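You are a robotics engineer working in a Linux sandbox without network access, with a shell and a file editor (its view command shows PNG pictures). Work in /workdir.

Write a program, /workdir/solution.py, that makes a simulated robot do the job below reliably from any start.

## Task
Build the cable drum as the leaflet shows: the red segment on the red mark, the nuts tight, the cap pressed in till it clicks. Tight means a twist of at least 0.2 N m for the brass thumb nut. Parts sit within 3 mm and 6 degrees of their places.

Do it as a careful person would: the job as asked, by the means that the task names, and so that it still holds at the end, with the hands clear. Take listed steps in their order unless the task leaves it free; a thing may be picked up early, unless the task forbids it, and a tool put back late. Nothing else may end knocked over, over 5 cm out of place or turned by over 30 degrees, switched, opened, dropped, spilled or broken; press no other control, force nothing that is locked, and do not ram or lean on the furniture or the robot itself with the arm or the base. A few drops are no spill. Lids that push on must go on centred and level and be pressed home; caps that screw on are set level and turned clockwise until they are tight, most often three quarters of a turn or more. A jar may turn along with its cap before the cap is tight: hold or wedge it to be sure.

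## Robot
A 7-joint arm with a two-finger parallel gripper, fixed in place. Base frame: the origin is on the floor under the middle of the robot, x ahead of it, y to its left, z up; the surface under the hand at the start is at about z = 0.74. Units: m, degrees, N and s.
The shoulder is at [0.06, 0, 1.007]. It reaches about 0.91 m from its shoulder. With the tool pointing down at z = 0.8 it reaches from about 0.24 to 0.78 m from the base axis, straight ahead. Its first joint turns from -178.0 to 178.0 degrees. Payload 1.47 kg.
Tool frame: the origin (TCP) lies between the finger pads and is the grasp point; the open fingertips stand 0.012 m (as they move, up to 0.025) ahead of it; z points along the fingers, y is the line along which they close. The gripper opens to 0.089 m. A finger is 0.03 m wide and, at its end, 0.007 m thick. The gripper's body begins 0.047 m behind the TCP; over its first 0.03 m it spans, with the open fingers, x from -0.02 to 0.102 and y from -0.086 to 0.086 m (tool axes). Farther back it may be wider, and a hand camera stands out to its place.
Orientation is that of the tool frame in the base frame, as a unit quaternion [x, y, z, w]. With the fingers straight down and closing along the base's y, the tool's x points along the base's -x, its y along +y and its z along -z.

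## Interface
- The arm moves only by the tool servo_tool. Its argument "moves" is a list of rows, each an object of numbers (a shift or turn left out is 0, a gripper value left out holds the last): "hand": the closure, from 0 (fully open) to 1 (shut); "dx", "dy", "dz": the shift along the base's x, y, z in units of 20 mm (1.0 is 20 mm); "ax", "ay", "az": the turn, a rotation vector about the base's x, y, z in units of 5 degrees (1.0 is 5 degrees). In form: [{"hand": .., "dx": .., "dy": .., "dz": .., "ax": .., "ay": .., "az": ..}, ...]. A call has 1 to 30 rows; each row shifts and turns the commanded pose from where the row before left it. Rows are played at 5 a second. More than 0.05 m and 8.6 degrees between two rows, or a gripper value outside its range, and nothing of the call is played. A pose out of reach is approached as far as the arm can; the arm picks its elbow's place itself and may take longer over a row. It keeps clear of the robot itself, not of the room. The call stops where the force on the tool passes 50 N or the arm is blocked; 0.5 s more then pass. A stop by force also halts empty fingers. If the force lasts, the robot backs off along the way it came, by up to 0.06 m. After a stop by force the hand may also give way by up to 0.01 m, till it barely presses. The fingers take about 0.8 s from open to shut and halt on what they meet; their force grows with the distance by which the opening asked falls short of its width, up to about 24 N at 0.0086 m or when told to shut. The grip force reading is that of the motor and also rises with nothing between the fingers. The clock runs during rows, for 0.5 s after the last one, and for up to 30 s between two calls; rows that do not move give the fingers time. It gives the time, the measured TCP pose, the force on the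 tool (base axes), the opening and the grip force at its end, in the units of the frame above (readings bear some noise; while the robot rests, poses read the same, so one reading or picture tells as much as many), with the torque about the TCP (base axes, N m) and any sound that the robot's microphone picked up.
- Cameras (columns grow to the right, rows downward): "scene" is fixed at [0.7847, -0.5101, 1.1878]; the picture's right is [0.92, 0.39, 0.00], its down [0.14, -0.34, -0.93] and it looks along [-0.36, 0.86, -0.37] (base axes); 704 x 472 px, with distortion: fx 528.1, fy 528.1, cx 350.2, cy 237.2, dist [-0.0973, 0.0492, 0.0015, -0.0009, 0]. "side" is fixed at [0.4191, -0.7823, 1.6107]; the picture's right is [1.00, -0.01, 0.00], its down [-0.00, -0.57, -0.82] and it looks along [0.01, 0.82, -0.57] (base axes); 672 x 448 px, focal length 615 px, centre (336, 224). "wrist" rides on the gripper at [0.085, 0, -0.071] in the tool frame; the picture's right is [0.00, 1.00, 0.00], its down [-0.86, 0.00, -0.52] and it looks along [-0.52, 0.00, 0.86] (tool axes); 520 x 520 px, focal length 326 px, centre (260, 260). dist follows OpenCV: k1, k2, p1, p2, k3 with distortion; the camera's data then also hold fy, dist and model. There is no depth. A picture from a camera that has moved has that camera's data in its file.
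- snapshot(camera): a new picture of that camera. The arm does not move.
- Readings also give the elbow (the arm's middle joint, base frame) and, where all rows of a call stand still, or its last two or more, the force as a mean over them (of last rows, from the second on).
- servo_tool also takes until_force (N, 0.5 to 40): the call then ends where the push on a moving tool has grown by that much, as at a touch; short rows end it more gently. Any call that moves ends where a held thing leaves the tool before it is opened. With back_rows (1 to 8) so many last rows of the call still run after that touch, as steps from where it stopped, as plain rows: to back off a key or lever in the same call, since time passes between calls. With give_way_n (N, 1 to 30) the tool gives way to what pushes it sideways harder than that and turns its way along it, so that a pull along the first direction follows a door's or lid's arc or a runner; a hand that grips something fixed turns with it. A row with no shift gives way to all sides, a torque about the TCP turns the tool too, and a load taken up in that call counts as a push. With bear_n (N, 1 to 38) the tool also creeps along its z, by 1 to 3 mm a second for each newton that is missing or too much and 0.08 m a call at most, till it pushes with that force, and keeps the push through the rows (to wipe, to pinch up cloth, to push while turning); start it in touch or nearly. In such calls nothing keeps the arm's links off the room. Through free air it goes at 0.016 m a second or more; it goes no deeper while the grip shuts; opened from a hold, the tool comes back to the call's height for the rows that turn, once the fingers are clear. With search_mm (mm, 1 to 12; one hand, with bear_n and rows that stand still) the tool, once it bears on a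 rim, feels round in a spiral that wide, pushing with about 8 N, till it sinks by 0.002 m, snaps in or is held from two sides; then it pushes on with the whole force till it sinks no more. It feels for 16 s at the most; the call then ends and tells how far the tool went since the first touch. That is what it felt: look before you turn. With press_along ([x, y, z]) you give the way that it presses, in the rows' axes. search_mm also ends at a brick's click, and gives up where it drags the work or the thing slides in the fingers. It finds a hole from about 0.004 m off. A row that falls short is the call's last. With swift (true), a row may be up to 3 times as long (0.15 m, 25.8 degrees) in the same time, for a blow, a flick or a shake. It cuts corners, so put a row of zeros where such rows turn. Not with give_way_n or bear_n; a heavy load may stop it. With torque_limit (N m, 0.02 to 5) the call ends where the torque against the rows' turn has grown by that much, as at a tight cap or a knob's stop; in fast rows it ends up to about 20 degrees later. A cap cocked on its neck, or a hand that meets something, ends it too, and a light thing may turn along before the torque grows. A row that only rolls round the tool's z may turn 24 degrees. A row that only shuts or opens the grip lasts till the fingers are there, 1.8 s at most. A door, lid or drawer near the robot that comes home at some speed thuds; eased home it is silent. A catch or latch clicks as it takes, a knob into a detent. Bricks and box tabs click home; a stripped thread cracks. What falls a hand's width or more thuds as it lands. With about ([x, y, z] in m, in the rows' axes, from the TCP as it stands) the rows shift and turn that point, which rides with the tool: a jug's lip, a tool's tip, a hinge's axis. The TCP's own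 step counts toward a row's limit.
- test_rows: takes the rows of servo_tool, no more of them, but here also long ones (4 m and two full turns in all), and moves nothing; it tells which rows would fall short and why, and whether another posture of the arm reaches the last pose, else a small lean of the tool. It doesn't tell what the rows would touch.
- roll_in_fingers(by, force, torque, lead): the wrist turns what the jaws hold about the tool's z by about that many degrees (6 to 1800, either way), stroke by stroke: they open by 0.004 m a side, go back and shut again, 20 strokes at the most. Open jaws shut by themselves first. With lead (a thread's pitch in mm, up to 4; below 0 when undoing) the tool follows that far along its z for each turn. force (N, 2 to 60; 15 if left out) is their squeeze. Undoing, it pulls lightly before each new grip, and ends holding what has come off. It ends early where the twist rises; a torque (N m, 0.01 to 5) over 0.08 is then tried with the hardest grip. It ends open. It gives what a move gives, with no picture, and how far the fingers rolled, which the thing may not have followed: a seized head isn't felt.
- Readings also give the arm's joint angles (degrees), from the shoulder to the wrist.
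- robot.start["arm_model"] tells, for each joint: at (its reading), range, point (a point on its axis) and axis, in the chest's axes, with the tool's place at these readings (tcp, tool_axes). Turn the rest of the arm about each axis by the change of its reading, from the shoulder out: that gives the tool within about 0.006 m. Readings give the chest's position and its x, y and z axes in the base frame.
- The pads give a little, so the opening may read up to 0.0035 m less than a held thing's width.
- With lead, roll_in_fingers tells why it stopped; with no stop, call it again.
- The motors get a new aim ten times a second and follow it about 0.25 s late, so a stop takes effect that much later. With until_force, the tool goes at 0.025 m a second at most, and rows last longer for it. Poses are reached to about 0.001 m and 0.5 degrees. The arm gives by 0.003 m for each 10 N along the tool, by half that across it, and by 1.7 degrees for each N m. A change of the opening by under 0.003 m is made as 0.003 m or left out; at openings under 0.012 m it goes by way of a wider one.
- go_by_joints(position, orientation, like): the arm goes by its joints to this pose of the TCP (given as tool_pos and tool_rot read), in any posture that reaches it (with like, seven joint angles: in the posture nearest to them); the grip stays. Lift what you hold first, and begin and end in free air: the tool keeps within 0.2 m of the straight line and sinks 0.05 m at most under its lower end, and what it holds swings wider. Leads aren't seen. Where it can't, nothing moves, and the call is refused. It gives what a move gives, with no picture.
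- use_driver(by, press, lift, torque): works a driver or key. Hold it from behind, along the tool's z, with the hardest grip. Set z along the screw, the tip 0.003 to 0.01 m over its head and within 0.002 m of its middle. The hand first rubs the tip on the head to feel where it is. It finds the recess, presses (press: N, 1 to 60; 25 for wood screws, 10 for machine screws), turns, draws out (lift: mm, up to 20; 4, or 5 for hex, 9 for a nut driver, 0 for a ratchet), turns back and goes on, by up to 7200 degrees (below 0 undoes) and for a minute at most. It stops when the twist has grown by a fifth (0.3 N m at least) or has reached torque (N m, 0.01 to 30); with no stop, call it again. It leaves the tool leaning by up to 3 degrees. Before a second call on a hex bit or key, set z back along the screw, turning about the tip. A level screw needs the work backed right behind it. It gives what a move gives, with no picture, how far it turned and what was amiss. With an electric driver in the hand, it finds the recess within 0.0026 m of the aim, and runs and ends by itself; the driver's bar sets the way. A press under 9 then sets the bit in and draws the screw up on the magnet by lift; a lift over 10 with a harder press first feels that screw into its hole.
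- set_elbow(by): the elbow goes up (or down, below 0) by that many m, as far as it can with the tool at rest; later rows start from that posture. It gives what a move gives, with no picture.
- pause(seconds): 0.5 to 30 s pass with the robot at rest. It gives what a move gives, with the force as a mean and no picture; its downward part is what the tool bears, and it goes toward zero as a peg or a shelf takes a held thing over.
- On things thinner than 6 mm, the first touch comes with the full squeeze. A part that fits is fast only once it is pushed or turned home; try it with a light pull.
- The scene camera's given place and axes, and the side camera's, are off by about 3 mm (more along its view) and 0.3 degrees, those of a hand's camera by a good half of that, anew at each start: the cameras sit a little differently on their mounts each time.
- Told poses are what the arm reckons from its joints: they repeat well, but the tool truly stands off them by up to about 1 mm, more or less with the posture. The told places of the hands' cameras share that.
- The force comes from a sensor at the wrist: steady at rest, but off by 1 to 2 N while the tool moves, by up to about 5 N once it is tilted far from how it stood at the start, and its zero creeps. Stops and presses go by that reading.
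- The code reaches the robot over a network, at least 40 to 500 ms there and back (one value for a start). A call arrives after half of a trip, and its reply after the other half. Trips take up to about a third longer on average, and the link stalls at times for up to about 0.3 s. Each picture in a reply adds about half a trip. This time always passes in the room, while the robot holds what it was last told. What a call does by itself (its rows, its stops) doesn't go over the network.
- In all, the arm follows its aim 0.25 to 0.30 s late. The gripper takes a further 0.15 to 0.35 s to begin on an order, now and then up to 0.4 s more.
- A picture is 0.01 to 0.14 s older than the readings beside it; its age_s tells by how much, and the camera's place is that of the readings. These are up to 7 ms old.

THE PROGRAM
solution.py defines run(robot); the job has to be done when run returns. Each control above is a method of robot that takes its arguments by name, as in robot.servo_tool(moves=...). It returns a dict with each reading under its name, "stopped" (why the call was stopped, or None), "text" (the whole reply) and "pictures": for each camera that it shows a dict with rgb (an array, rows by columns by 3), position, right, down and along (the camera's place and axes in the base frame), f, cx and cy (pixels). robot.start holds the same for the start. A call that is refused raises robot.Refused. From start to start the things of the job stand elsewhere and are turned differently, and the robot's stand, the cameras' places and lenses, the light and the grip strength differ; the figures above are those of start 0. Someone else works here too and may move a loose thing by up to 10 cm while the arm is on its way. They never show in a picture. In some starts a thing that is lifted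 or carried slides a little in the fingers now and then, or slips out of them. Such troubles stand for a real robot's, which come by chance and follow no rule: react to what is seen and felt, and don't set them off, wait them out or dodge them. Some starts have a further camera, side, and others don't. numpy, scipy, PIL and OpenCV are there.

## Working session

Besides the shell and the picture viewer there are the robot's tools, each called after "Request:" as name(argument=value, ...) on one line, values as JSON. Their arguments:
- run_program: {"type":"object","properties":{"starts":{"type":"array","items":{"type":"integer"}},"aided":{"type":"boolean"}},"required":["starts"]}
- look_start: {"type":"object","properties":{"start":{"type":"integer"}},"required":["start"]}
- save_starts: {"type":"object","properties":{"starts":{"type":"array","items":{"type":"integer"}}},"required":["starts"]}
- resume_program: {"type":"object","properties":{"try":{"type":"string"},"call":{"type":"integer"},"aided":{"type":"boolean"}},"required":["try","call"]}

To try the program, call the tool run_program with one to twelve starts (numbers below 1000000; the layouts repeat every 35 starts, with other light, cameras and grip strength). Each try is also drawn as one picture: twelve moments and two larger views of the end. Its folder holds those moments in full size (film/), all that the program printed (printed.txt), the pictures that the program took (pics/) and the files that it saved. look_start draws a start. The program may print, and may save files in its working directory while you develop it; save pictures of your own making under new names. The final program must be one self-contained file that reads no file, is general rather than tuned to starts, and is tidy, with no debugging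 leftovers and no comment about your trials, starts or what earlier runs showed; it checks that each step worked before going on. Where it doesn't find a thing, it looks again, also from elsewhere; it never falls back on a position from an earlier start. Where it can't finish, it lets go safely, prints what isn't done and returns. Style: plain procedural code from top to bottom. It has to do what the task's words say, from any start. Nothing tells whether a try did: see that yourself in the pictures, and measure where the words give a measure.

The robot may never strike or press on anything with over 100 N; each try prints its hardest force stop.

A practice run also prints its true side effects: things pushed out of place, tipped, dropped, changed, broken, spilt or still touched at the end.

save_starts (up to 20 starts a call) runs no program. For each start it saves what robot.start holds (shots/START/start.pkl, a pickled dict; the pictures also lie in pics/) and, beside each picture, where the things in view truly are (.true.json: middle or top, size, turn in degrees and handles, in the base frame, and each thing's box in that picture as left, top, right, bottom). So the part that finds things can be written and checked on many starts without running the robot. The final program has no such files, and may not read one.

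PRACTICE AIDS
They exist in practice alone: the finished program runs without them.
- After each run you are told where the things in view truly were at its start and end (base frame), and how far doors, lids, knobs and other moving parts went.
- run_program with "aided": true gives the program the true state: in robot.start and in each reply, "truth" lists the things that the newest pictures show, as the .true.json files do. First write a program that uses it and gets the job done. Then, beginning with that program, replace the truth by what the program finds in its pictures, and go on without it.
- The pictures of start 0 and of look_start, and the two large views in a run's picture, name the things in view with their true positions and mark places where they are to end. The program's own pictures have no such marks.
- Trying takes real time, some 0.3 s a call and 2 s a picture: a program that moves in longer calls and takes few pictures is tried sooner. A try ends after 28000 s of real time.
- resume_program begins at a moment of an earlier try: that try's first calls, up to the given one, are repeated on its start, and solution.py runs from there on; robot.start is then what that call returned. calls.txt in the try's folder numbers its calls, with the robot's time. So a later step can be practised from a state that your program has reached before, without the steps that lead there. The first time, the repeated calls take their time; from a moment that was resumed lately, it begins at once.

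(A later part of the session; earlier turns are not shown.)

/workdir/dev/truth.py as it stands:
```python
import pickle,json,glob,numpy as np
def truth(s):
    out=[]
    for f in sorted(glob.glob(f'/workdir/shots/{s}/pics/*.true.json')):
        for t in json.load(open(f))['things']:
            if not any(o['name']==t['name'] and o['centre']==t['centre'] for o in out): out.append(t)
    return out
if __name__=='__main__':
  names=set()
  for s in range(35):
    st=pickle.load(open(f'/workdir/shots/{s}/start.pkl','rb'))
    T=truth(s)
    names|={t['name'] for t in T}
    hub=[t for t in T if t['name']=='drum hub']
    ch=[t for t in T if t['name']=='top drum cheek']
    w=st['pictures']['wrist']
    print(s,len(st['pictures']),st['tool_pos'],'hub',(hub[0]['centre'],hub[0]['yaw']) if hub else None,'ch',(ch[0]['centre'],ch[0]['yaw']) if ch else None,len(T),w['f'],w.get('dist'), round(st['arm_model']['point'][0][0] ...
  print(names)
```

```bash
cd /workdir; cat > dev/tab.py <<'E'
import sys; sys.path.insert(0,'dev')
from truth import *
# board frame: origin at hub, u along the board (toward the cheek), v away from robot
u=np.array([1,-1])/2**.5; v=np.array([1,1])/2**.5
for s in range(35):
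    T=truth(s)
    ch=[t for t in T if t['name']=='top drum cheek'][0]
    hub=np.array(ch['centre'][:2])-0.255*u
    out=[]
    for n,a in [('red rim segment','R'),('white rim segment','W'),('spacer sleeve','S'),('brass thumb nut','N'),('anchor pin','P'),('shaft cap','C')]:
        for t in T:
            if t['name']==n:
                d=np.array(t['centre'][:2])-hub
                out.append(f"{a}({d@u*1000:.0f},{d@v*1000:.0f},{t['centre'][2]*1000-753:.0f}"+(f",y{t['yaw']+45:.0f}" if a in'RW' or t['tilt'] else '')+(f",T{t['tilt']}" if t['tilt'] else '')+')')
    print(s,' '.join(out))
    for t in T:
        if t['name'] in('drum parts board',) and s<16: print('   ',t, (np.array(t['centre'][:2])-hub)@u,(np.array(t['centre'][:2])-hub)@v)
E
python3 dev/tab.py
```

```text
0 R(-190,-25,12,y2) W(-276,-45,12,y-91) W(-190,54,12,y-2) W(-388,52,10,y145,T18) W(-190,-105,12,y1) W(-347,-104,12,y-91) S(-295,-164,13) S(-219,-152,13) S(-294,37,13) N(-39,-147,8) N(85,-134,8) N(195,-159,8) P(336,-139,23) C(261,-140,10)
1 R(-190,-25,12,y2) W(-348,-37,12,y180) W(-190,55,12,y-2) W(-371,111,11,y-76,T17) W(-190,-105,12,y1) W(-359,-110,12,y-132) S(-278,-21,13) S(49,-160,13) S(-149,-181,-5,y-1,T90) N(-67,-190,-1,y181,T90) N(125,-137,8) N(185,-138,8) P(335,-138,23) C(260,-139,10)
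2 R(-190,-25,12,y2) W(-369,16,12,y27) W(-190,55,12,y-2) W(-373,117,10,y128,T16) W(-191,-105,12,y1) W(-283,-114,12,y63) S(-396,-162,-5,y91,T90) S(-170,-163,13) S(4,-138,13) N(53,-163,8) N(138,-145,8) N(208,-190,-1,y8,T90) P(335,-138,23) C(278,-150,10)
3 R(-190,-25,12,y2) W(-333,-5,12,y183) W(-190,54,12,y-2) W(-356,69,12,y-135) W(-190,-106,12,y1) W(-368,-93,12,y59) S(-234,-192,-5,y3,T90) S(-48,-139,13) S(-2,-187,-5,y178,T90) N(65,-139,8) N(145,-132,8) N(185,-138,8) P(350,-152,22,y-38,T6) C(287,-144,10)
4 R(-190,-25,12,y2) W(-306,-154,12,y0) W(-206,25,12,y3) W(-359,112,11,y92,T15) W(-190,-105,12,y1) W(-395,-54,9,y128,T17) S(-100,-139,13) S(-62,-161,13) S(-140,-161,13) N(65,-138,8) N(125,-139,8) N(4,-139,8) P(235,-144,21) C(286,-137,10)
5 R(-190,-25,12,y2) W(-318,-25,12,y-3) W(-190,54,12,y-2) W(-393,68,9,y-46,T18) W(-190,-105,12,y1) W(-345,-122,12,y75) S(-297,129,-5,y182,T90) S(-99,-163,13) S(-239,-190,-5,y178,T91) N(-29,-144,8) N(125,-163,8) N(185,-138,8) P(238,-107,10,y-101,T91) C(260,-141,10)
6 R(-190,-25,12,y2) W(-318,-25,12,y-3) W(-190,54,12,y-2) W(-346,91,12,y92) W(-190,-105,12,y1) W(-361,-105,12,y154) S(-258,-150,13) S(-120,-175,-1) S(-186,-163,13) N(70,-151,8) N(125,-139,8) N(-58,-131,8) P(335,-138,23) C(268,-143,10)
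7 R(-190,-25,12,y2) W(-359,-165,12,y194) W(-190,54,12,y-2) W(-321,108,12,y101,T17) W(-190,-105,12,y1) W(-318,-106,12,y-1) S(-328,-11,13) S(-405,-92,-5,y90,T90) S(4,-138,13) N(65,-139,8) N(-41,-181,-1,y179,T90) N(176,-148,8) P(335,-138,23) C(260,-141,10)
8 R(-190,-25,12,y2) W(-318,-25,12,y-3) W(-190,55,12,y-2) W(-309,66,12,y41) W(-190,-105,12,y1) W(-413,-115,2,y-105,T90) S(-278,-71,13) S(-7,-180,-5,y178,T90) S(-138,-154,13) N(77,-126,8) N(121,-163,8) N(210,-156,8) P(335,-138,23) C(260,-139,10)
9 R(-190,-25,12,y2) W(-306,-4,12,y22) W(-190,55,12,y-2) W(-319,91,12,y-75) W(-190,-105,12,y1) W(-320,-187,-1,y182) S(-193,-174,-1) S(-287,-67,13) S(-86,-190,-5,y-1,T90) N(65,-138,8) N(125,-137,8) N(185,-138,8) P(314,-136,21) C(231,-146,10)
10 R(-190,-25,12,y2) W(-349,-156,12,y-6) W(-190,54,12,y-2) W(-371,123,5,y0,T27) W(-190,-105,12,y1) W(-322,-83,12,y-2) S(-286,37,13) S(-132,-162,13) S(-13,-175,-1) N(45,-131,8) N(124,-138,8) N(204,-150,8) P(335,-138,23) C(259,-140,10)
11 R(-190,-25,12,y2) W(-318,-25,12,y-3) W(-190,54,12,y-2) W(-366,54,12,y20) W(-190,-105,12,y1) W(-369,-146,12,y-110) S(-277,118,-5,y183,T90) S(-48,-137,13) S(-316,-88,13) N(-131,-174,-1,y52,T66) N(126,-138,8) N(67,-157,8) P(335,-138,23) C(273,-140,10)
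12 R(-190,-25,12,y2) W(-318,-25,12,y-3) W(-190,54,12,y-2) W(-306,112,11,y-119,T17) W(-190,-105,12,y1) W(-361,-156,12,y130) S(-294,-132,13) S(-48,-139,13) S(-53,-187,-5,y180,T90) N(65,-138,8) N(-7,-149,8) N(185,-138,8) P(222,-132,21) C(261,-140,10)
13 R(-190,-25,12,y2) W(-352,-3,12,y12) W(-189,55,12,y-2) W(-302,116,10,y-88,T15) W(-190,-105,12,y1) W(-392,-101,10,y16,T15) S(-343,-180,-5,y-6,T90) S(-174,-188,-5,y0,T90) S(-220,16,13) N(65,-138,8) N(114,-141,8) N(185,-138,8) P(335,-138,23) C(261,-140,10)
    {'name': 'drum parts board', 'centre': [0.592, 0.33, 0.76], 'size': [0.76, 0.27, 0.04], 'yaw': -45.0, 'tilt': 0, 'foot_top_z': [0.74, 0.78], 'box': [276, 181, 553, 450]} 0.0004415587728428616 -0.029698484809835057
14 R(-190,-25,12,y2) W(-346,20,12,y180) W(-190,54,12,y-2) W(-344,93,12,y172) W(-190,-105,12,y1) W(-369,-110,12,y-20) S(-269,-151,13) S(-48,-138,13) S(-70,-190,-5,y181,T91) N(-153,-179,-1,y1,T90) N(-8,-181,-1,y1,T90) N(152,-156,8) P(335,-138,23) C(260,-139,10)
15 R(-190,-25,12,y2) W(-355,-3,12,y190) W(-190,54,12,y-2) W(-335,98,12,y108) W(-190,-105,12,y1) W(-275,-107,12,y-88) S(-170,-151,13) S(-90,-180,-5,y180,T90) S(-223,-190,-5,y1,T90) N(58,-153,8) N(125,-139,8) N(185,-138,8) P(335,-138,23) C(260,-141,10)
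    {'name': 'drum parts board', 'centre': [0.521, 0.401, 0.76], 'size': [0.76, 0.27, 0.04], 'yaw': -45.0, 'tilt': 0, 'foot_top_z': [0.74, 0.78], 'box': [279, 256, 663, 447]} -0.0002655480083436481 -0.030405591591021488
16 R(-204,-26,12,y-109) W(-309,-11,12,y187) W(-190,54,12,y-2) W(-384,95,12,y197,T17) W(-190,-105,12,y1) W(-393,-103,10,y183,T14) S(-275,-158,13) S(-48,-139,13) S(-194,-145,13) N(56,-182,-1,y180,T90) N(122,-161,8) N(185,-138,8) P(335,-138,23) C(260,-141,10)
17 R(-210,-26,12,y17) W(-405,-34,-1,y81) W(-189,55,12,y-2) W(-352,127,-1,y6) W(-190,-105,12,y1) W(-227,-157,12,y190) S(-371,-125,13) S(-70,-186,-5,y3,T90) S(4,-138,13) N(65,-138,8) N(126,-197,-5,y-106,T180) N(185,-138,8) P(273,-137,21) C(227,-136,10)
18 R(-190,-25,12,y2) W(-393,-0,10,y6,T14) W(-190,55,12,y-2) W(-316,139,2,y188,T90) W(-190,-105,12,y1) W(-369,-67,12,y178) S(-224,-149,13) S(-283,-151,13) S(-80,-191,-5,y2,T91) N(57,-174,-1,y10,T66) N(-165,-160,8) N(-30,-146,8) P(335,-138,23) C(215,-131,10)
19 R(-190,-26,12,y2) W(-364,-18,12,y-12) W(-190,54,12,y-2) W(-391,103,9,y-43,T17) W(-190,-105,12,y1) W(-350,-196,2,y26,T90) S(-275,-67,13) S(-264,99,13) S(-105,-173,-1) N(67,-177,-2,y-35,T55) N(126,-138,8) N(196,-132,8) P(336,-139,23) C(261,-140,10)
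20 R(-190,-25,12,y2) W(-332,-27,12,y-35) W(-189,55,12,y-2) W(-396,114,5,y84,T28) W(-190,-105,12,y1) W(-324,-146,12,y46) S(-161,-174,-1) S(9,-174,-1) S(4,-138,13) N(50,-174,-1,y-123,T66) N(126,-138,8) N(175,-135,8) P(358,-139,21) C(261,-140,10)
21 R(-190,-25,12,y2) W(-317,-25,12,y-3) W(-189,55,12,y-2) W(-333,59,12,y-109) W(-190,-105,12,y1) W(-388,-122,10,y25,T17) S(-224,-64,13) S(-48,-137,13) S(20,-158,13) N(90,-148,8) N(151,-179,0,y-13,T90) N(210,-132,8) P(335,-138,23) C(261,-140,10)
22 R(-190,-26,12,y2) W(-318,-25,12,y-3) W(-190,54,12,y-2) W(-398,-156,5,y91,T28) W(-190,-106,12,y1) W(-231,-189,-1,y175) S(-312,-182,-5,y-5,T90) S(-325,-133,13) S(4,-138,13) N(65,-139,8) N(125,-139,8) N(202,-129,8) P(362,-129,21) C(260,-141,10)
23 R(-190,-25,12,y2) W(-280,-158,12,y171) W(-190,55,12,y-2) W(-376,14,12,y194) W(-204,-94,12,y179) W(-374,-129,12,y-85) S(-205,-161,13) S(-108,-159,13) S(-262,26,13) N(46,-178,-1,y-2,T90) N(125,-137,8) N(179,-173,-1,y3,T71) P(361,-132,21) C(247,-132,10)
24 R(-190,-25,12,y2) W(-275,-155,12,y103) W(-190,55,12,y-2) W(-367,66,12,y44) W(-190,-105,12,y1) W(-361,-186,-1,y180) S(-217,-187,-5,y0,T90) S(-48,-137,13) S(-13,-161,13) N(65,-138,8) N(125,-137,8) N(197,-154,8) P(335,-138,23) C(260,-139,10)
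25 R(-190,-25,12,y2) W(-393,40,8,y62,T19) W(-189,55,12,y-2) W(-282,54,12,y-70) W(-190,-105,12,y1) W(-309,-126,12,y146) S(-406,-180,-5,y-31,T90) S(-136,-190,-5,y180,T90) S(169,-175,-1) N(-58,-160,8) N(114,-129,8) N(185,-138,8) P(351,-126,23,y140,T4) C(261,-140,10)
26 R(-190,-26,12,y2) W(-303,2,12,y-97) W(-190,54,12,y-2) W(-375,118,8,y145,T19) W(-190,-106,12,y1) W(-367,-107,12,y-43) S(-100,-139,13) S(-48,-139,13) S(192,-132,13) N(2,-126,8) N(82,-178,-1,y1,T90) N(211,-177,-2,y-9,T57) P(336,-139,23) C(288,-146,10)
27 R(-190,-25,12,y2) W(-353,-13,12,y203) W(-190,54,12,y-2) W(-389,64,10,y187,T15) W(-190,-105,12,y1) W(-328,-86,12,y166) S(-100,-139,13) S(-21,-183,-5,y1,T90) S(-241,-188,-5,y-1,T90) N(65,-138,8) N(15,-150,8) N(194,-154,8) P(283,-156,21,y-6,T180) C(255,-139,10)
28 R(-190,-25,12,y2) W(-341,-16,12,y195) W(-190,54,12,y-2) W(-359,65,12,y204) W(-204,-104,12,y-68) W(-373,-140,12,y-55) S(-53,-197,-5,y3,T90) S(-120,-187,-5,y179,T90) S(109,-174,-1) N(65,-138,8) N(126,-138,8) N(167,-153,8) P(319,-134,23,y182,T5) C(261,-140,10)
29 R(-190,-25,12,y2) W(-318,-25,12,y-3) W(-190,54,12,y-2) W(-286,122,5,y0,T28) W(-190,-105,12,y1) W(-318,-105,12,y-1) S(-195,-153,13) S(-348,-66,13) S(-70,-187,-5,y180,T90) N(9,-153,8) N(141,-153,8) N(197,-156,8) P(335,-138,23) C(295,-132,10)
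30 R(-190,-25,12,y2) W(-369,-107,12,y-84) W(-190,54,12,y-2) W(-340,101,12,y-42) W(-190,-105,12,y1) W(-275,-194,2,y-8,T90) S(-287,-117,13) S(-171,-156,13) S(4,-138,13) N(65,-138,8) N(143,-144,8) N(185,-138,8) P(456,-110,-4,y95,T91) C(261,-140,10)
31 R(-190,-25,12,y2) W(-288,-164,12,y180) W(-190,54,12,y-2) W(-330,-1,12,y-116) W(-190,-105,12,y1) W(-318,-105,12,y-1) S(-56,-190,-5,y180,T90) S(-137,-154,13) S(-38,-190,-5,y0,T90) N(65,-138,8) N(128,-163,8) N(374,-136,8) P(335,-138,23) C(261,-140,10)
32 R(-190,-25,12,y2) W(-306,49,12,y101) W(-190,54,12,y-2) W(-376,74,12,y-77) W(-190,-105,12,y1) W(-335,-109,12,y56) S(-99,-182,-5,y-1,T90) S(-147,-190,-5,y2,T90) S(-8,-157,13) N(65,-138,8) N(125,-139,8) N(185,-138,8) P(309,-130,21) C(261,-140,10)
33 R(-190,-25,12,y2) W(-367,-18,12,y196) W(-190,55,12,y-2) W(-352,94,12,y73) W(-190,-105,12,y1) W(-310,-128,12,y56) S(-208,-149,13) S(-80,-161,13) S(4,-138,13) N(196,-131,8) N(65,-141,8) N(-126,-176,-2,y9,T25) P(335,-138,23) C(260,-139,10)
34 R(-190,-25,12,y2) W(-318,9,12,y148) W(-206,44,12,y19) W(-342,100,12,y-12) W(-190,-105,12,y1) W(-313,-129,12,y-2) S(-400,-83,-5,y93,T90) S(71,-174,-1) S(15,-190,-5,y1,T90) N(-193,-160,8) N(-90,-177,-1,y-62,T55) N(182,-176,-2,y-31,T55) P(336,-139,23) C(261,-140,10)
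```

```bash
cd /workdir; cat > solution.py <<'E'
import numpy as np, pickle, time
from scipy.spatial.transform import Rotation as Rot
def run(robot):
    st={'r':robot.start}
    print([a for a in dir(robot) if not a.startswith('_')])
    print(robot.start.keys())
    def pose():
        r=st['r']; return np.array(r['tool_pos']),Rot.from_quat(r['tool_rot'])
    def go(p,R,hand=None):
        p0,R0=pose()
        d=np.array(p)-p0; w=(R*R0.inv()).as_rotvec(degrees=True)
        n=int(max(1,np.ceil(np.linalg.norm(d)/0.03),np.ceil(np.linalg.norm(w)/7)))
        row=dict(dx=d[0]/n/.02,dy=d[1]/n/.02,dz=d[2]/n/.02,ax=w[0]/n/5,ay=w[1]/n/5,az=w[2]/n/5)
        if hand is not None: row['hand']=hand
        r=robot.servo_tool(moves=[row]*n+[{}])
        st['r']=r
        print('go',np.round(p,4),r['tool_pos'],r['stopped'],list(r.get('pictures',{})),r['t'])
        return r
    u=np.array([1,-1,0])/2**.5; v=np.array([1,1,0])/2**.5; Z=np.array([0,0,1.])
    hub=np.array([0.507,0.316,0.753])
    def ori(x,z):
        z=np.array(z)/np.linalg.norm(z); x=np.array(x)-z*(x@z); x/=np.linalg.norm(x)
        return Rot.from_matrix(np.c_[x,np.cross(z,x),z])
    shots=[]
    def snap():
        r=robot.snapshot(camera='wrist'); shots.append((st['r']['tool_pos'],st['r']['tool_rot'],r['pictures']['wrist']))
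        return r
    R=ori(-v,-Z)
    r=go(hub-0.05*v+0.3*Z,R); print(r['text']); r=snap(); print(r['text'], r.keys())
    Rl=ori(-v,-Z+0.5*v)
    for a,b,c in [(0,0.08,0.27),(0.12,0.08,0.27),(0.22,0.08,0.27),(0.22,0.04,0.2),(0.12,0.04,0.2),(0.03,0.04,0.2),(0.03,0.03,0.15),(0.17,0.03,0.14)]:
        go(hub+a*u+b*v+c*Z,Rl); snap()
    for a,b,c in [(0.255,0,0.15),(0.255,0,0.07),(0,0,0.15),(0,-0.06,0.1),(-0.19,-0.025,0.12),(-0.19,-0.025,0.06),(-0.33,0,0.15),(-0.22,-0.15,0.06),(-0.04,-0.14,0.05),(0.27,-0.14,0.08),(0.335,-0.14,0.08)]:
        go(hub+a*u+b*v+c*Z,R); snap()
    pickle.dump(shots,open('shots.pkl','wb'))
E
```

```text
(no output)
```

Request:
run_program(starts=[0], aided=true)

```text
start 0: the program ran to its end; ended at 36 s after 40 calls; force stops 0; side effects: none; picture: runs/003_start0/film.png
truly, at the start (base frame, m): red rim segment middle [0.355, 0.433, 0.765], turned -43.0 degrees; white rim segment middle [0.28, 0.48, 0.765], turned -136.0 degrees; white rim segment middle [0.411, 0.489, 0.765], turned -47.0 degrees; white rim segment middle [0.269, 0.628, 0.763], turned 100.0 degrees; white rim segment middle [0.298, 0.376, 0.765], turned -44.0 degrees; white rim segment middle [0.188, 0.488, 0.765], turned -136.0 degrees; top drum cheek middle [0.687, 0.136, 0.771], turned -45.0 degrees; spacer sleeve middle [0.182, 0.409, 0.766], turned 127.0 degrees; spacer sleeve middle [0.244, 0.364, 0.766], turned 123.0 degrees; spacer sleeve middle [0.325, 0.551, 0.766], turned -119.0 degrees; anchor pin middle [0.646, -0.019, 0.776], turned -45.0 degrees; brass thumb nut middle [0.375, 0.24, 0.761], turned -72.0 degrees; brass thumb nut middle [0.472, 0.161, 0.761], turned 71.0 degrees; brass thumb nut middle [0.532, 0.066, 0.761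], turned 120.0 degrees; shaft cap middle [0.592, 0.033, 0.763], turned -45.0 degrees; drum hub middle [0.507, 0.316, 0.798], turned -45.0 degrees
truly, at the end (base frame, m): red rim segment middle [0.355, 0.433, 0.765], turned -43.0 degrees; white rim segment middle [0.28, 0.48, 0.765], turned -136.0 degrees; white rim segment middle [0.411, 0.489, 0.765], turned -47.0 degrees; white rim segment middle [0.269, 0.628, 0.763], turned 100.0 degrees; white rim segment middle [0.298, 0.376, 0.765], turned -44.0 degrees; white rim segment middle [0.188, 0.488, 0.765], turned -136.0 degrees; top drum cheek middle [0.687, 0.136, 0.771], turned -45.0 degrees; spacer sleeve middle [0.182, 0.409, 0.766], turned 127.0 degrees; spacer sleeve middle [0.244, 0.364, 0.766], turned 123.0 degrees; spacer sleeve middle [0.325, 0.551, 0.766], turned -119.0 degrees; anchor pin middle [0.646, -0.019, 0.776], turned -45.0 degrees; brass thumb nut middle [0.375, 0.24, 0.761], turned -72.0 degrees; brass thumb nut middle [0.472, 0.161, 0.761], turned 71.0 degrees; brass thumb nut middle [0.532, 0.066, 0.761], turned 120.0 degrees; shaft cap middle [0.592, 0.033, 0.763], turned -45.0 degrees; drum parts board middle [0.486, 0.295, 0.76], turned -45.0 degrees
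['Refused', 'start']
dict_keys(['stopped', 'text', 't', 'tool_pos', 'tool_rot', 'wrist_force', 'torque', 'opening', 'grasp_force', 'joint angles', 'elbow', 'chest position', 'chest axes', 'truth', 'pictures', 'arm_model'])
go [0.4716 0.2806 1.053 ] [0.4718, 0.2806, 1.0526] None [] 3.6
t: 3.6
tool_pos: [0.4718, 0.2806, 1.0526]
tool_rot: [-0.381, 0.925, 0.001, -0.002]
wrist_force: [-0.1, 0.1, -0.2]
torque: [-0.02, -0.03, -0.01]
opening: 0.0887
grasp_force: 0.0
joint angles: [147.9, -55.2, -73.2, 94.1, -53.1, 101.3, -153.7]
elbow: [0.283, -0.081, 1.187]
joints allow a turn about the tool's z of: [360.0, -30.0]
chest position: [0.0002, -0.0, 1.0071]
chest axes: [[1.0, 0.0, 0.0], [0.0, 1.0, 0.0], [0.0, 0.0, 1.0]]
taken dict_keys(['stopped', 'text', 'taken', 'truth', 'pictures'])
go [0.5636 0.3726 1.023 ] [0.564, 0.3727, 1.0236] None [] 5.5
go [0.6484 0.2877 1.023 ] [0.6479, 0.2876, 1.0229] None [] 7.2
go [0.7191 0.217  1.023 ] [0.7167, 0.2194, 1.0224] None [] 8.9
go [0.6908 0.1887 0.953 ] [0.6906, 0.1889, 0.9536] None [] 10.4
go [0.6201 0.2594 0.953 ] [0.6206, 0.2591, 0.9532] None [] 12.1
go [0.5565 0.3231 0.953 ] [0.5565, 0.3238, 0.9535] None [] 13.8
go [0.5494 0.316  0.903 ] [0.5498, 0.3155, 0.903] None [] 15.2
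go [0.6484 0.217  0.893 ] [0.6485, 0.217, 0.893] None [] 17.1
go [0.6873 0.1357 0.903 ] [0.6746, 0.1611, 0.8997] None [] 18.4
go [0.6873 0.1357 0.823 ] [0.6752, 0.1605, 0.897] None [] 19.3
go [0.507 0.316 0.903] [0.5061, 0.315, 0.9025] None [] 21.8
go [0.4646 0.2736 0.853 ] [0.4651, 0.2743, 0.8534] None [] 23.3
go [0.355  0.4327 0.873 ] [0.3549, 0.4323, 0.8729] None [] 25.6
go [0.355  0.4327 0.813 ] [0.3548, 0.4326, 0.813] None [] 27.0
go [0.2737 0.5493 0.903 ] [0.3392, 0.4556, 0.8308] None [] 28.1
go [0.2454 0.3655 0.813 ] [0.246, 0.3652, 0.8122] None [] 30.0
go [0.3797 0.2453 0.803 ] [0.3798, 0.2452, 0.8032] None [] 32.1
go [0.5989 0.0261 0.833 ] [0.5835, 0.0408, 0.831] None [] 35.1
go [ 0.6449 -0.0199  0.833 ] [0.5838, 0.0402, 0.8309] None [] 36.0
```

```bash
cd /workdir; ls runs/003_start0 runs/003_start0/pics; cat runs/003_start0/calls.txt | head -50
```

```text
runs/003_start0:
calls.txt
film
film.png
pics
printed.txt
shots.pkl
solution.py

runs/003_start0/pics:
000_scene.json
000_scene.png
000_side.json
000_side.png
000_wrist.json
000_wrist.png
002_wrist.json
002_wrist.png
005_wrist.json
005_wrist.png
007_wrist.json
007_wrist.png
009_wrist.json
009_wrist.png
011_wrist.json
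011_wrist.png
014_wrist.json
014_wrist.png
016_wrist.json
016_wrist.png
018_wrist.json
018_wrist.png
020_wrist.json
020_wrist.png
023_wrist.json
023_wrist.png
025_wrist.json
025_wrist.png
027_wrist.json
027_wrist.png
030_wrist.json
030_wrist.png
032_wrist.json
032_wrist.png
034_wrist.json
034_wrist.png
036_wrist.json
036_wrist.png
039_wrist.json
039_wrist.png
041_wrist.json
041_wrist.png
044_wrist.json
044_wrist.png
046_wrist.json
046_wrist.png
1 3.6 s servo_tool
2 3.6 s snapshot
3 5.5 s servo_tool
4 5.6 s snapshot
5 7.2 s servo_tool
6 7.3 s snapshot
7 8.9 s servo_tool
8 8.9 s snapshot
9 10.4 s servo_tool
10 10.4 s snapshot
11 12.1 s servo_tool
12 12.2 s snapshot
13 13.8 s servo_tool
14 13.9 s snapshot
15 15.2 s servo_tool
16 15.2 s snapshot
17 17.1 s servo_tool
18 17.1 s snapshot
19 18.4 s servo_tool
20 18.4 s snapshot
21 19.3 s servo_tool
22 19.4 s snapshot
23 21.8 s servo_tool
24 21.9 s snapshot
25 23.3 s servo_tool
26 23.4 s snapshot
27 25.6 s servo_tool
28 25.7 s snapshot
29 27.0 s servo_tool
30 27.0 s snapshot
31 28.1 s servo_tool
32 28.2 s snapshot
33 30.0 s servo_tool
34 30.1 s snapshot
35 32.1 s servo_tool
36 32.2 s snapshot
37 35.1 s servo_tool
38 35.2 s snapshot
39 36.0 s servo_tool
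40 36.1 s snapshot
```

```bash
cd /workdir; cat > dev/m.py <<'E'
#!/usr/bin/env python3
import sys,cv2,numpy as np,os
# m.py out cols scale files...
out,cols,scale=sys.argv[1],int(sys.argv[2]),float(sys.argv[3]); fs=sys.argv[4:]
ims=[]
for f in fs:
    im=cv2.imread(f); im=cv2.resize(im,None,fx=scale,fy=scale,interpolation=cv2.INTER_CUBIC if scale>1 else cv2.INTER_AREA)
    cv2.putText(im,os.path.basename(f)[:-4],(3,14),0,0.5,(0,255,255),1); ims.append(im)
H=max(i.shape[0] for i in ims);W=max(i.shape[1] for i in ims)
rows=(len(ims)+cols-1)//cols
M=np.zeros((rows*H,cols*W,3),np.uint8)
for k,i in enumerate(ims): M[k//cols*H:k//cols*H+i.shape[0],k%cols*W:k%cols*W+i.shape[1]]=i
cv2.imwrite(out,M)
E
chmod +x dev/m.py; cd runs/003_start0/pics; python3 - <<'E'
import cv2
for n in ['005','007','009','011','014','016','018','020']:
    cv2.imwrite(f'/workdir/view/r{n}.png',cv2.rotate(cv2.imread(n+'_wrist.png'),cv2.ROTATE_180))
E
cd /workdir; dev/m.py view/a.png 3 1.3 view/r0{05,07,09,11,14,16}.png;  dev/m.py view/b.png 2 1.6 view/r0{18,20}.png
```

```text
(no output)
```

View /workdir/view/a.png

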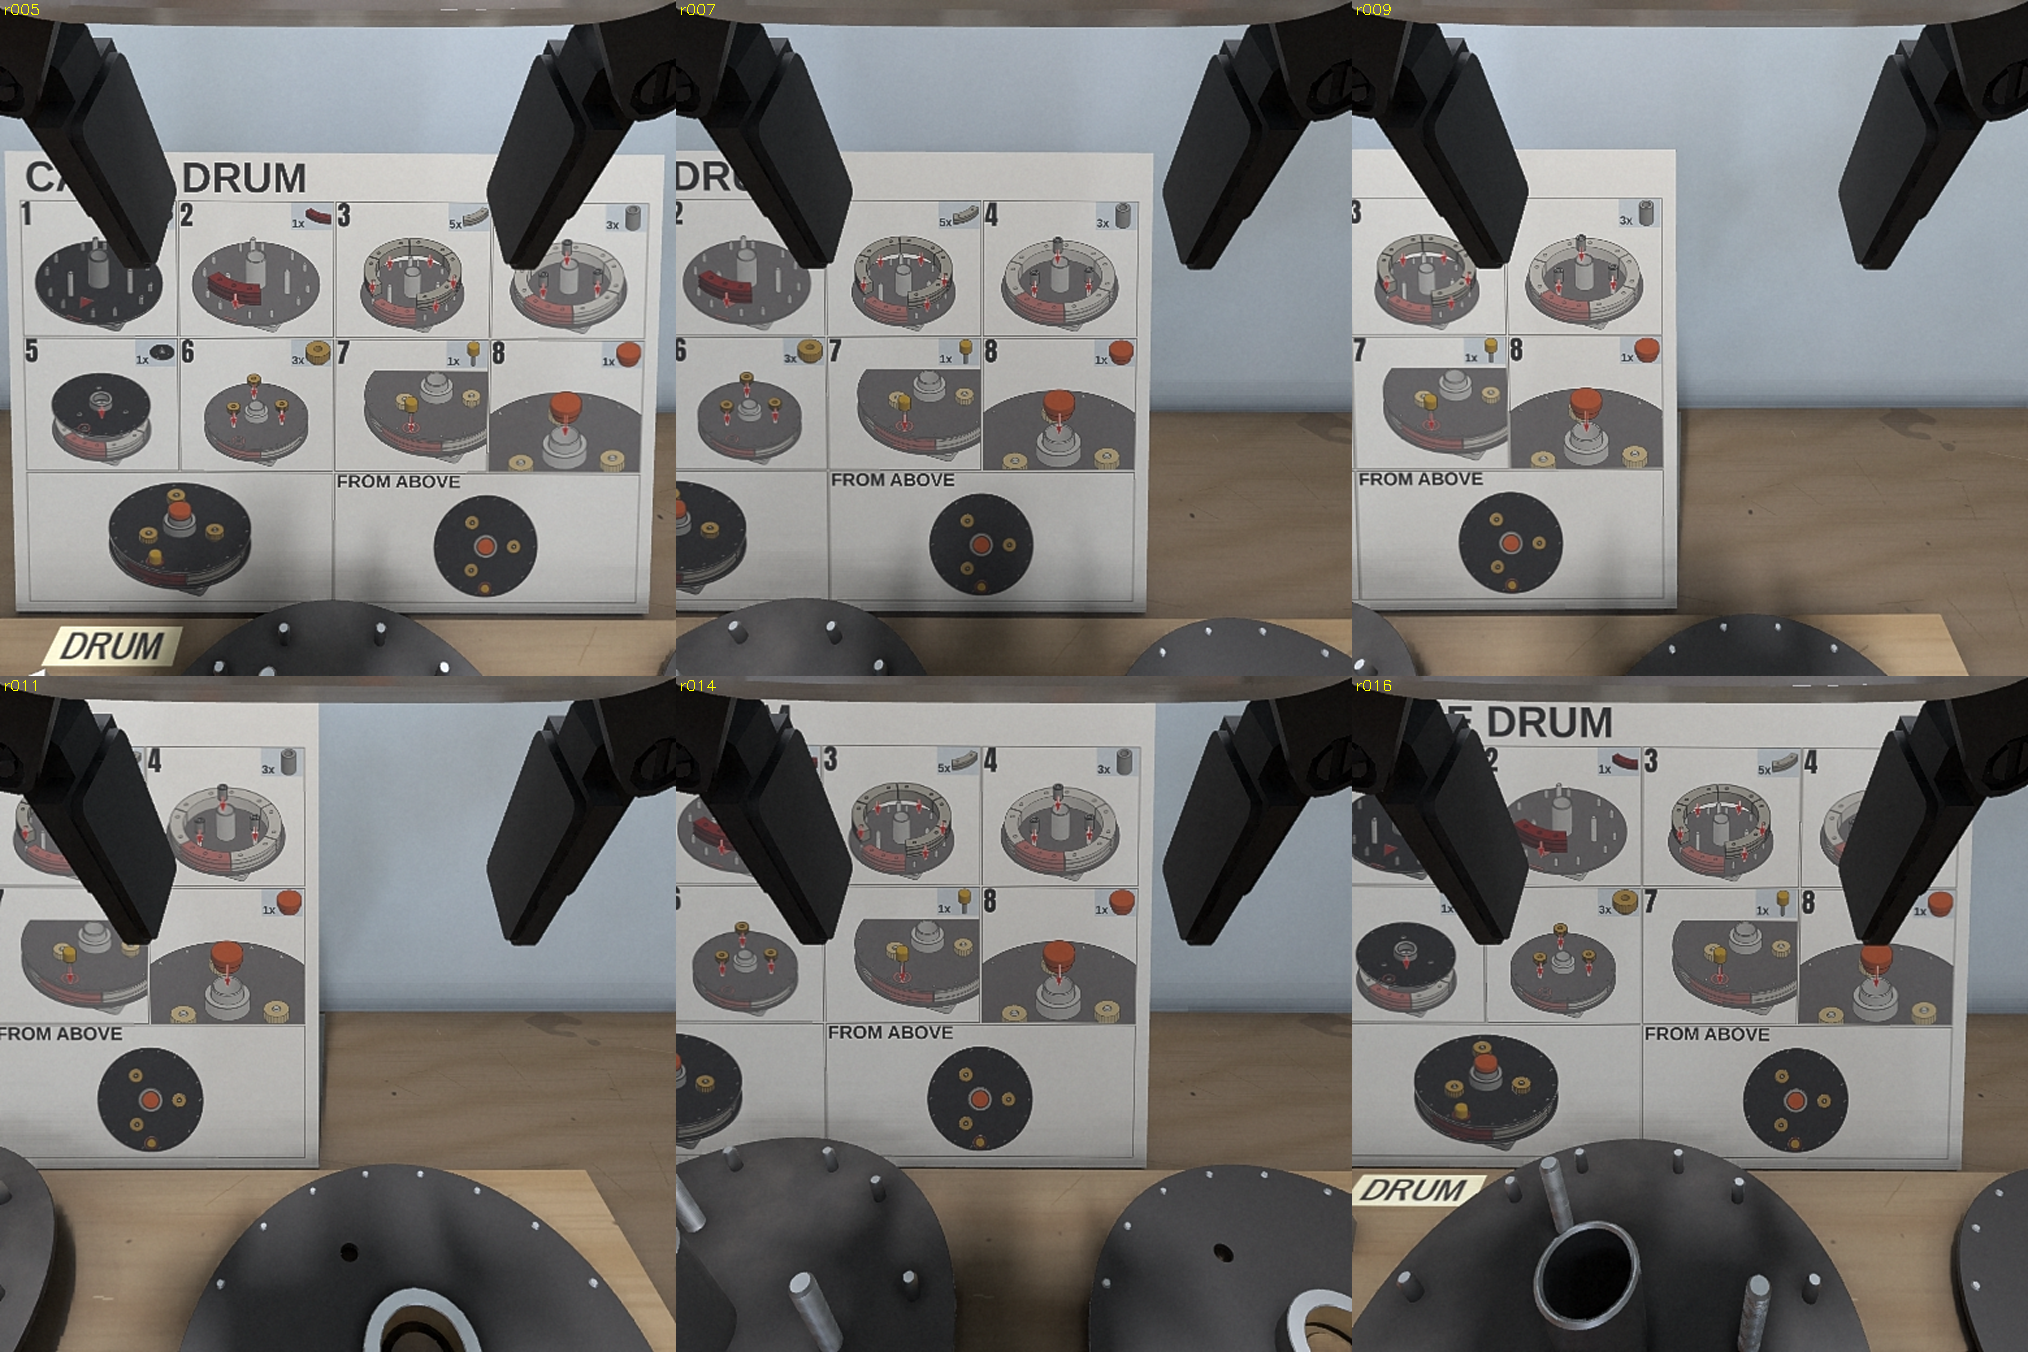

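View /workdir/view/b.png

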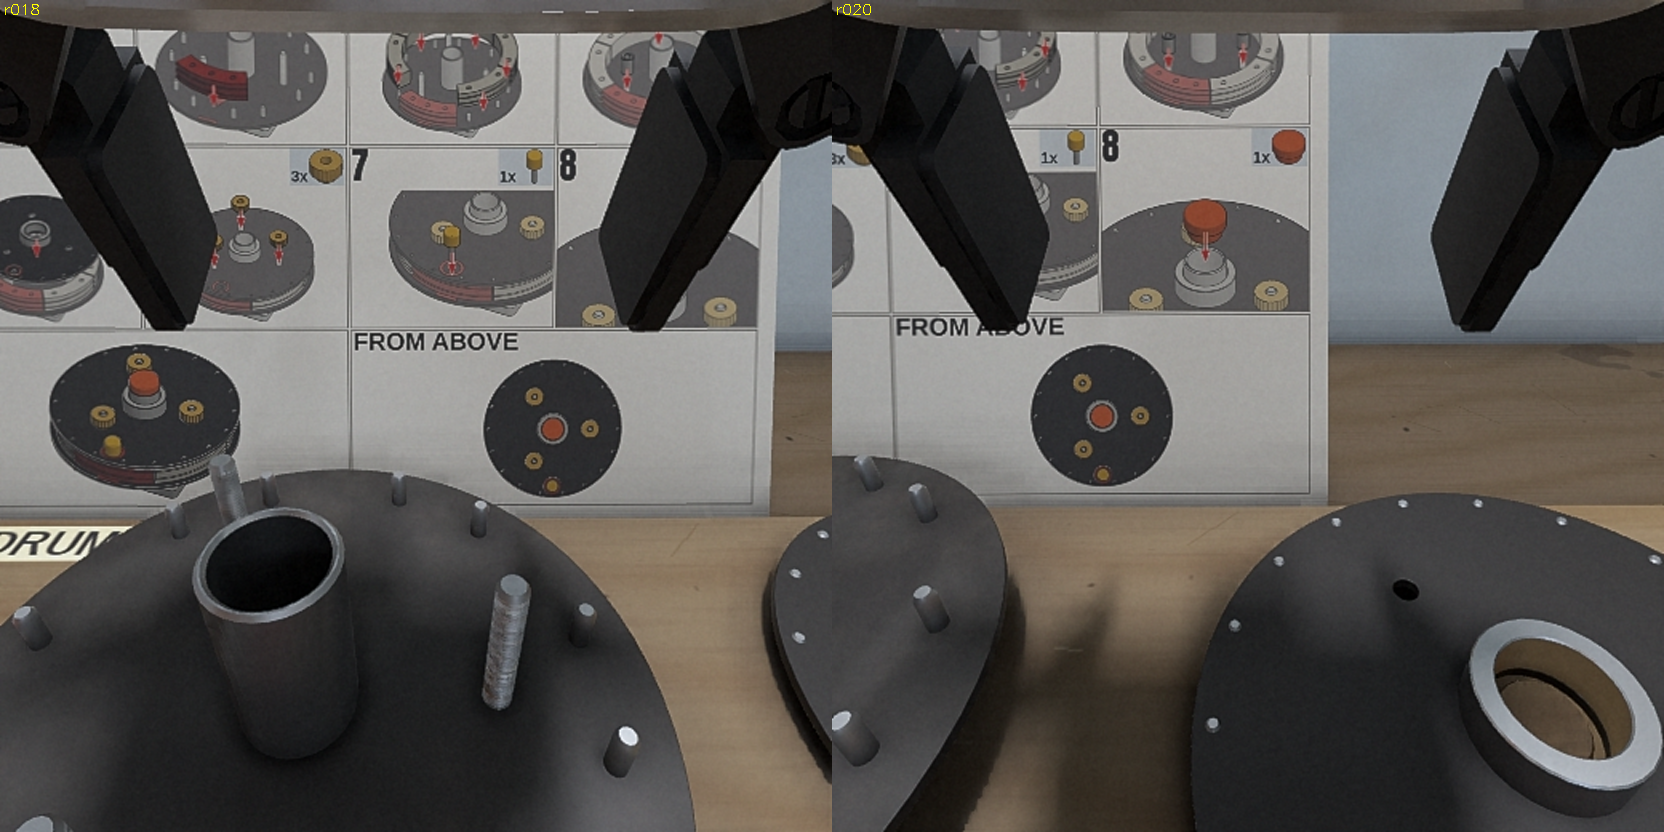

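```bash
cd /workdir; P=runs/003_start0/pics; dev/m.py view/a.png 3 1.3 $P/0{23,27,30,32,34,39}_wrist.png;  dev/m.py view/b.png 2 1.5 $P/0{41,44}_wrist.png
```

```text
(no output)
```

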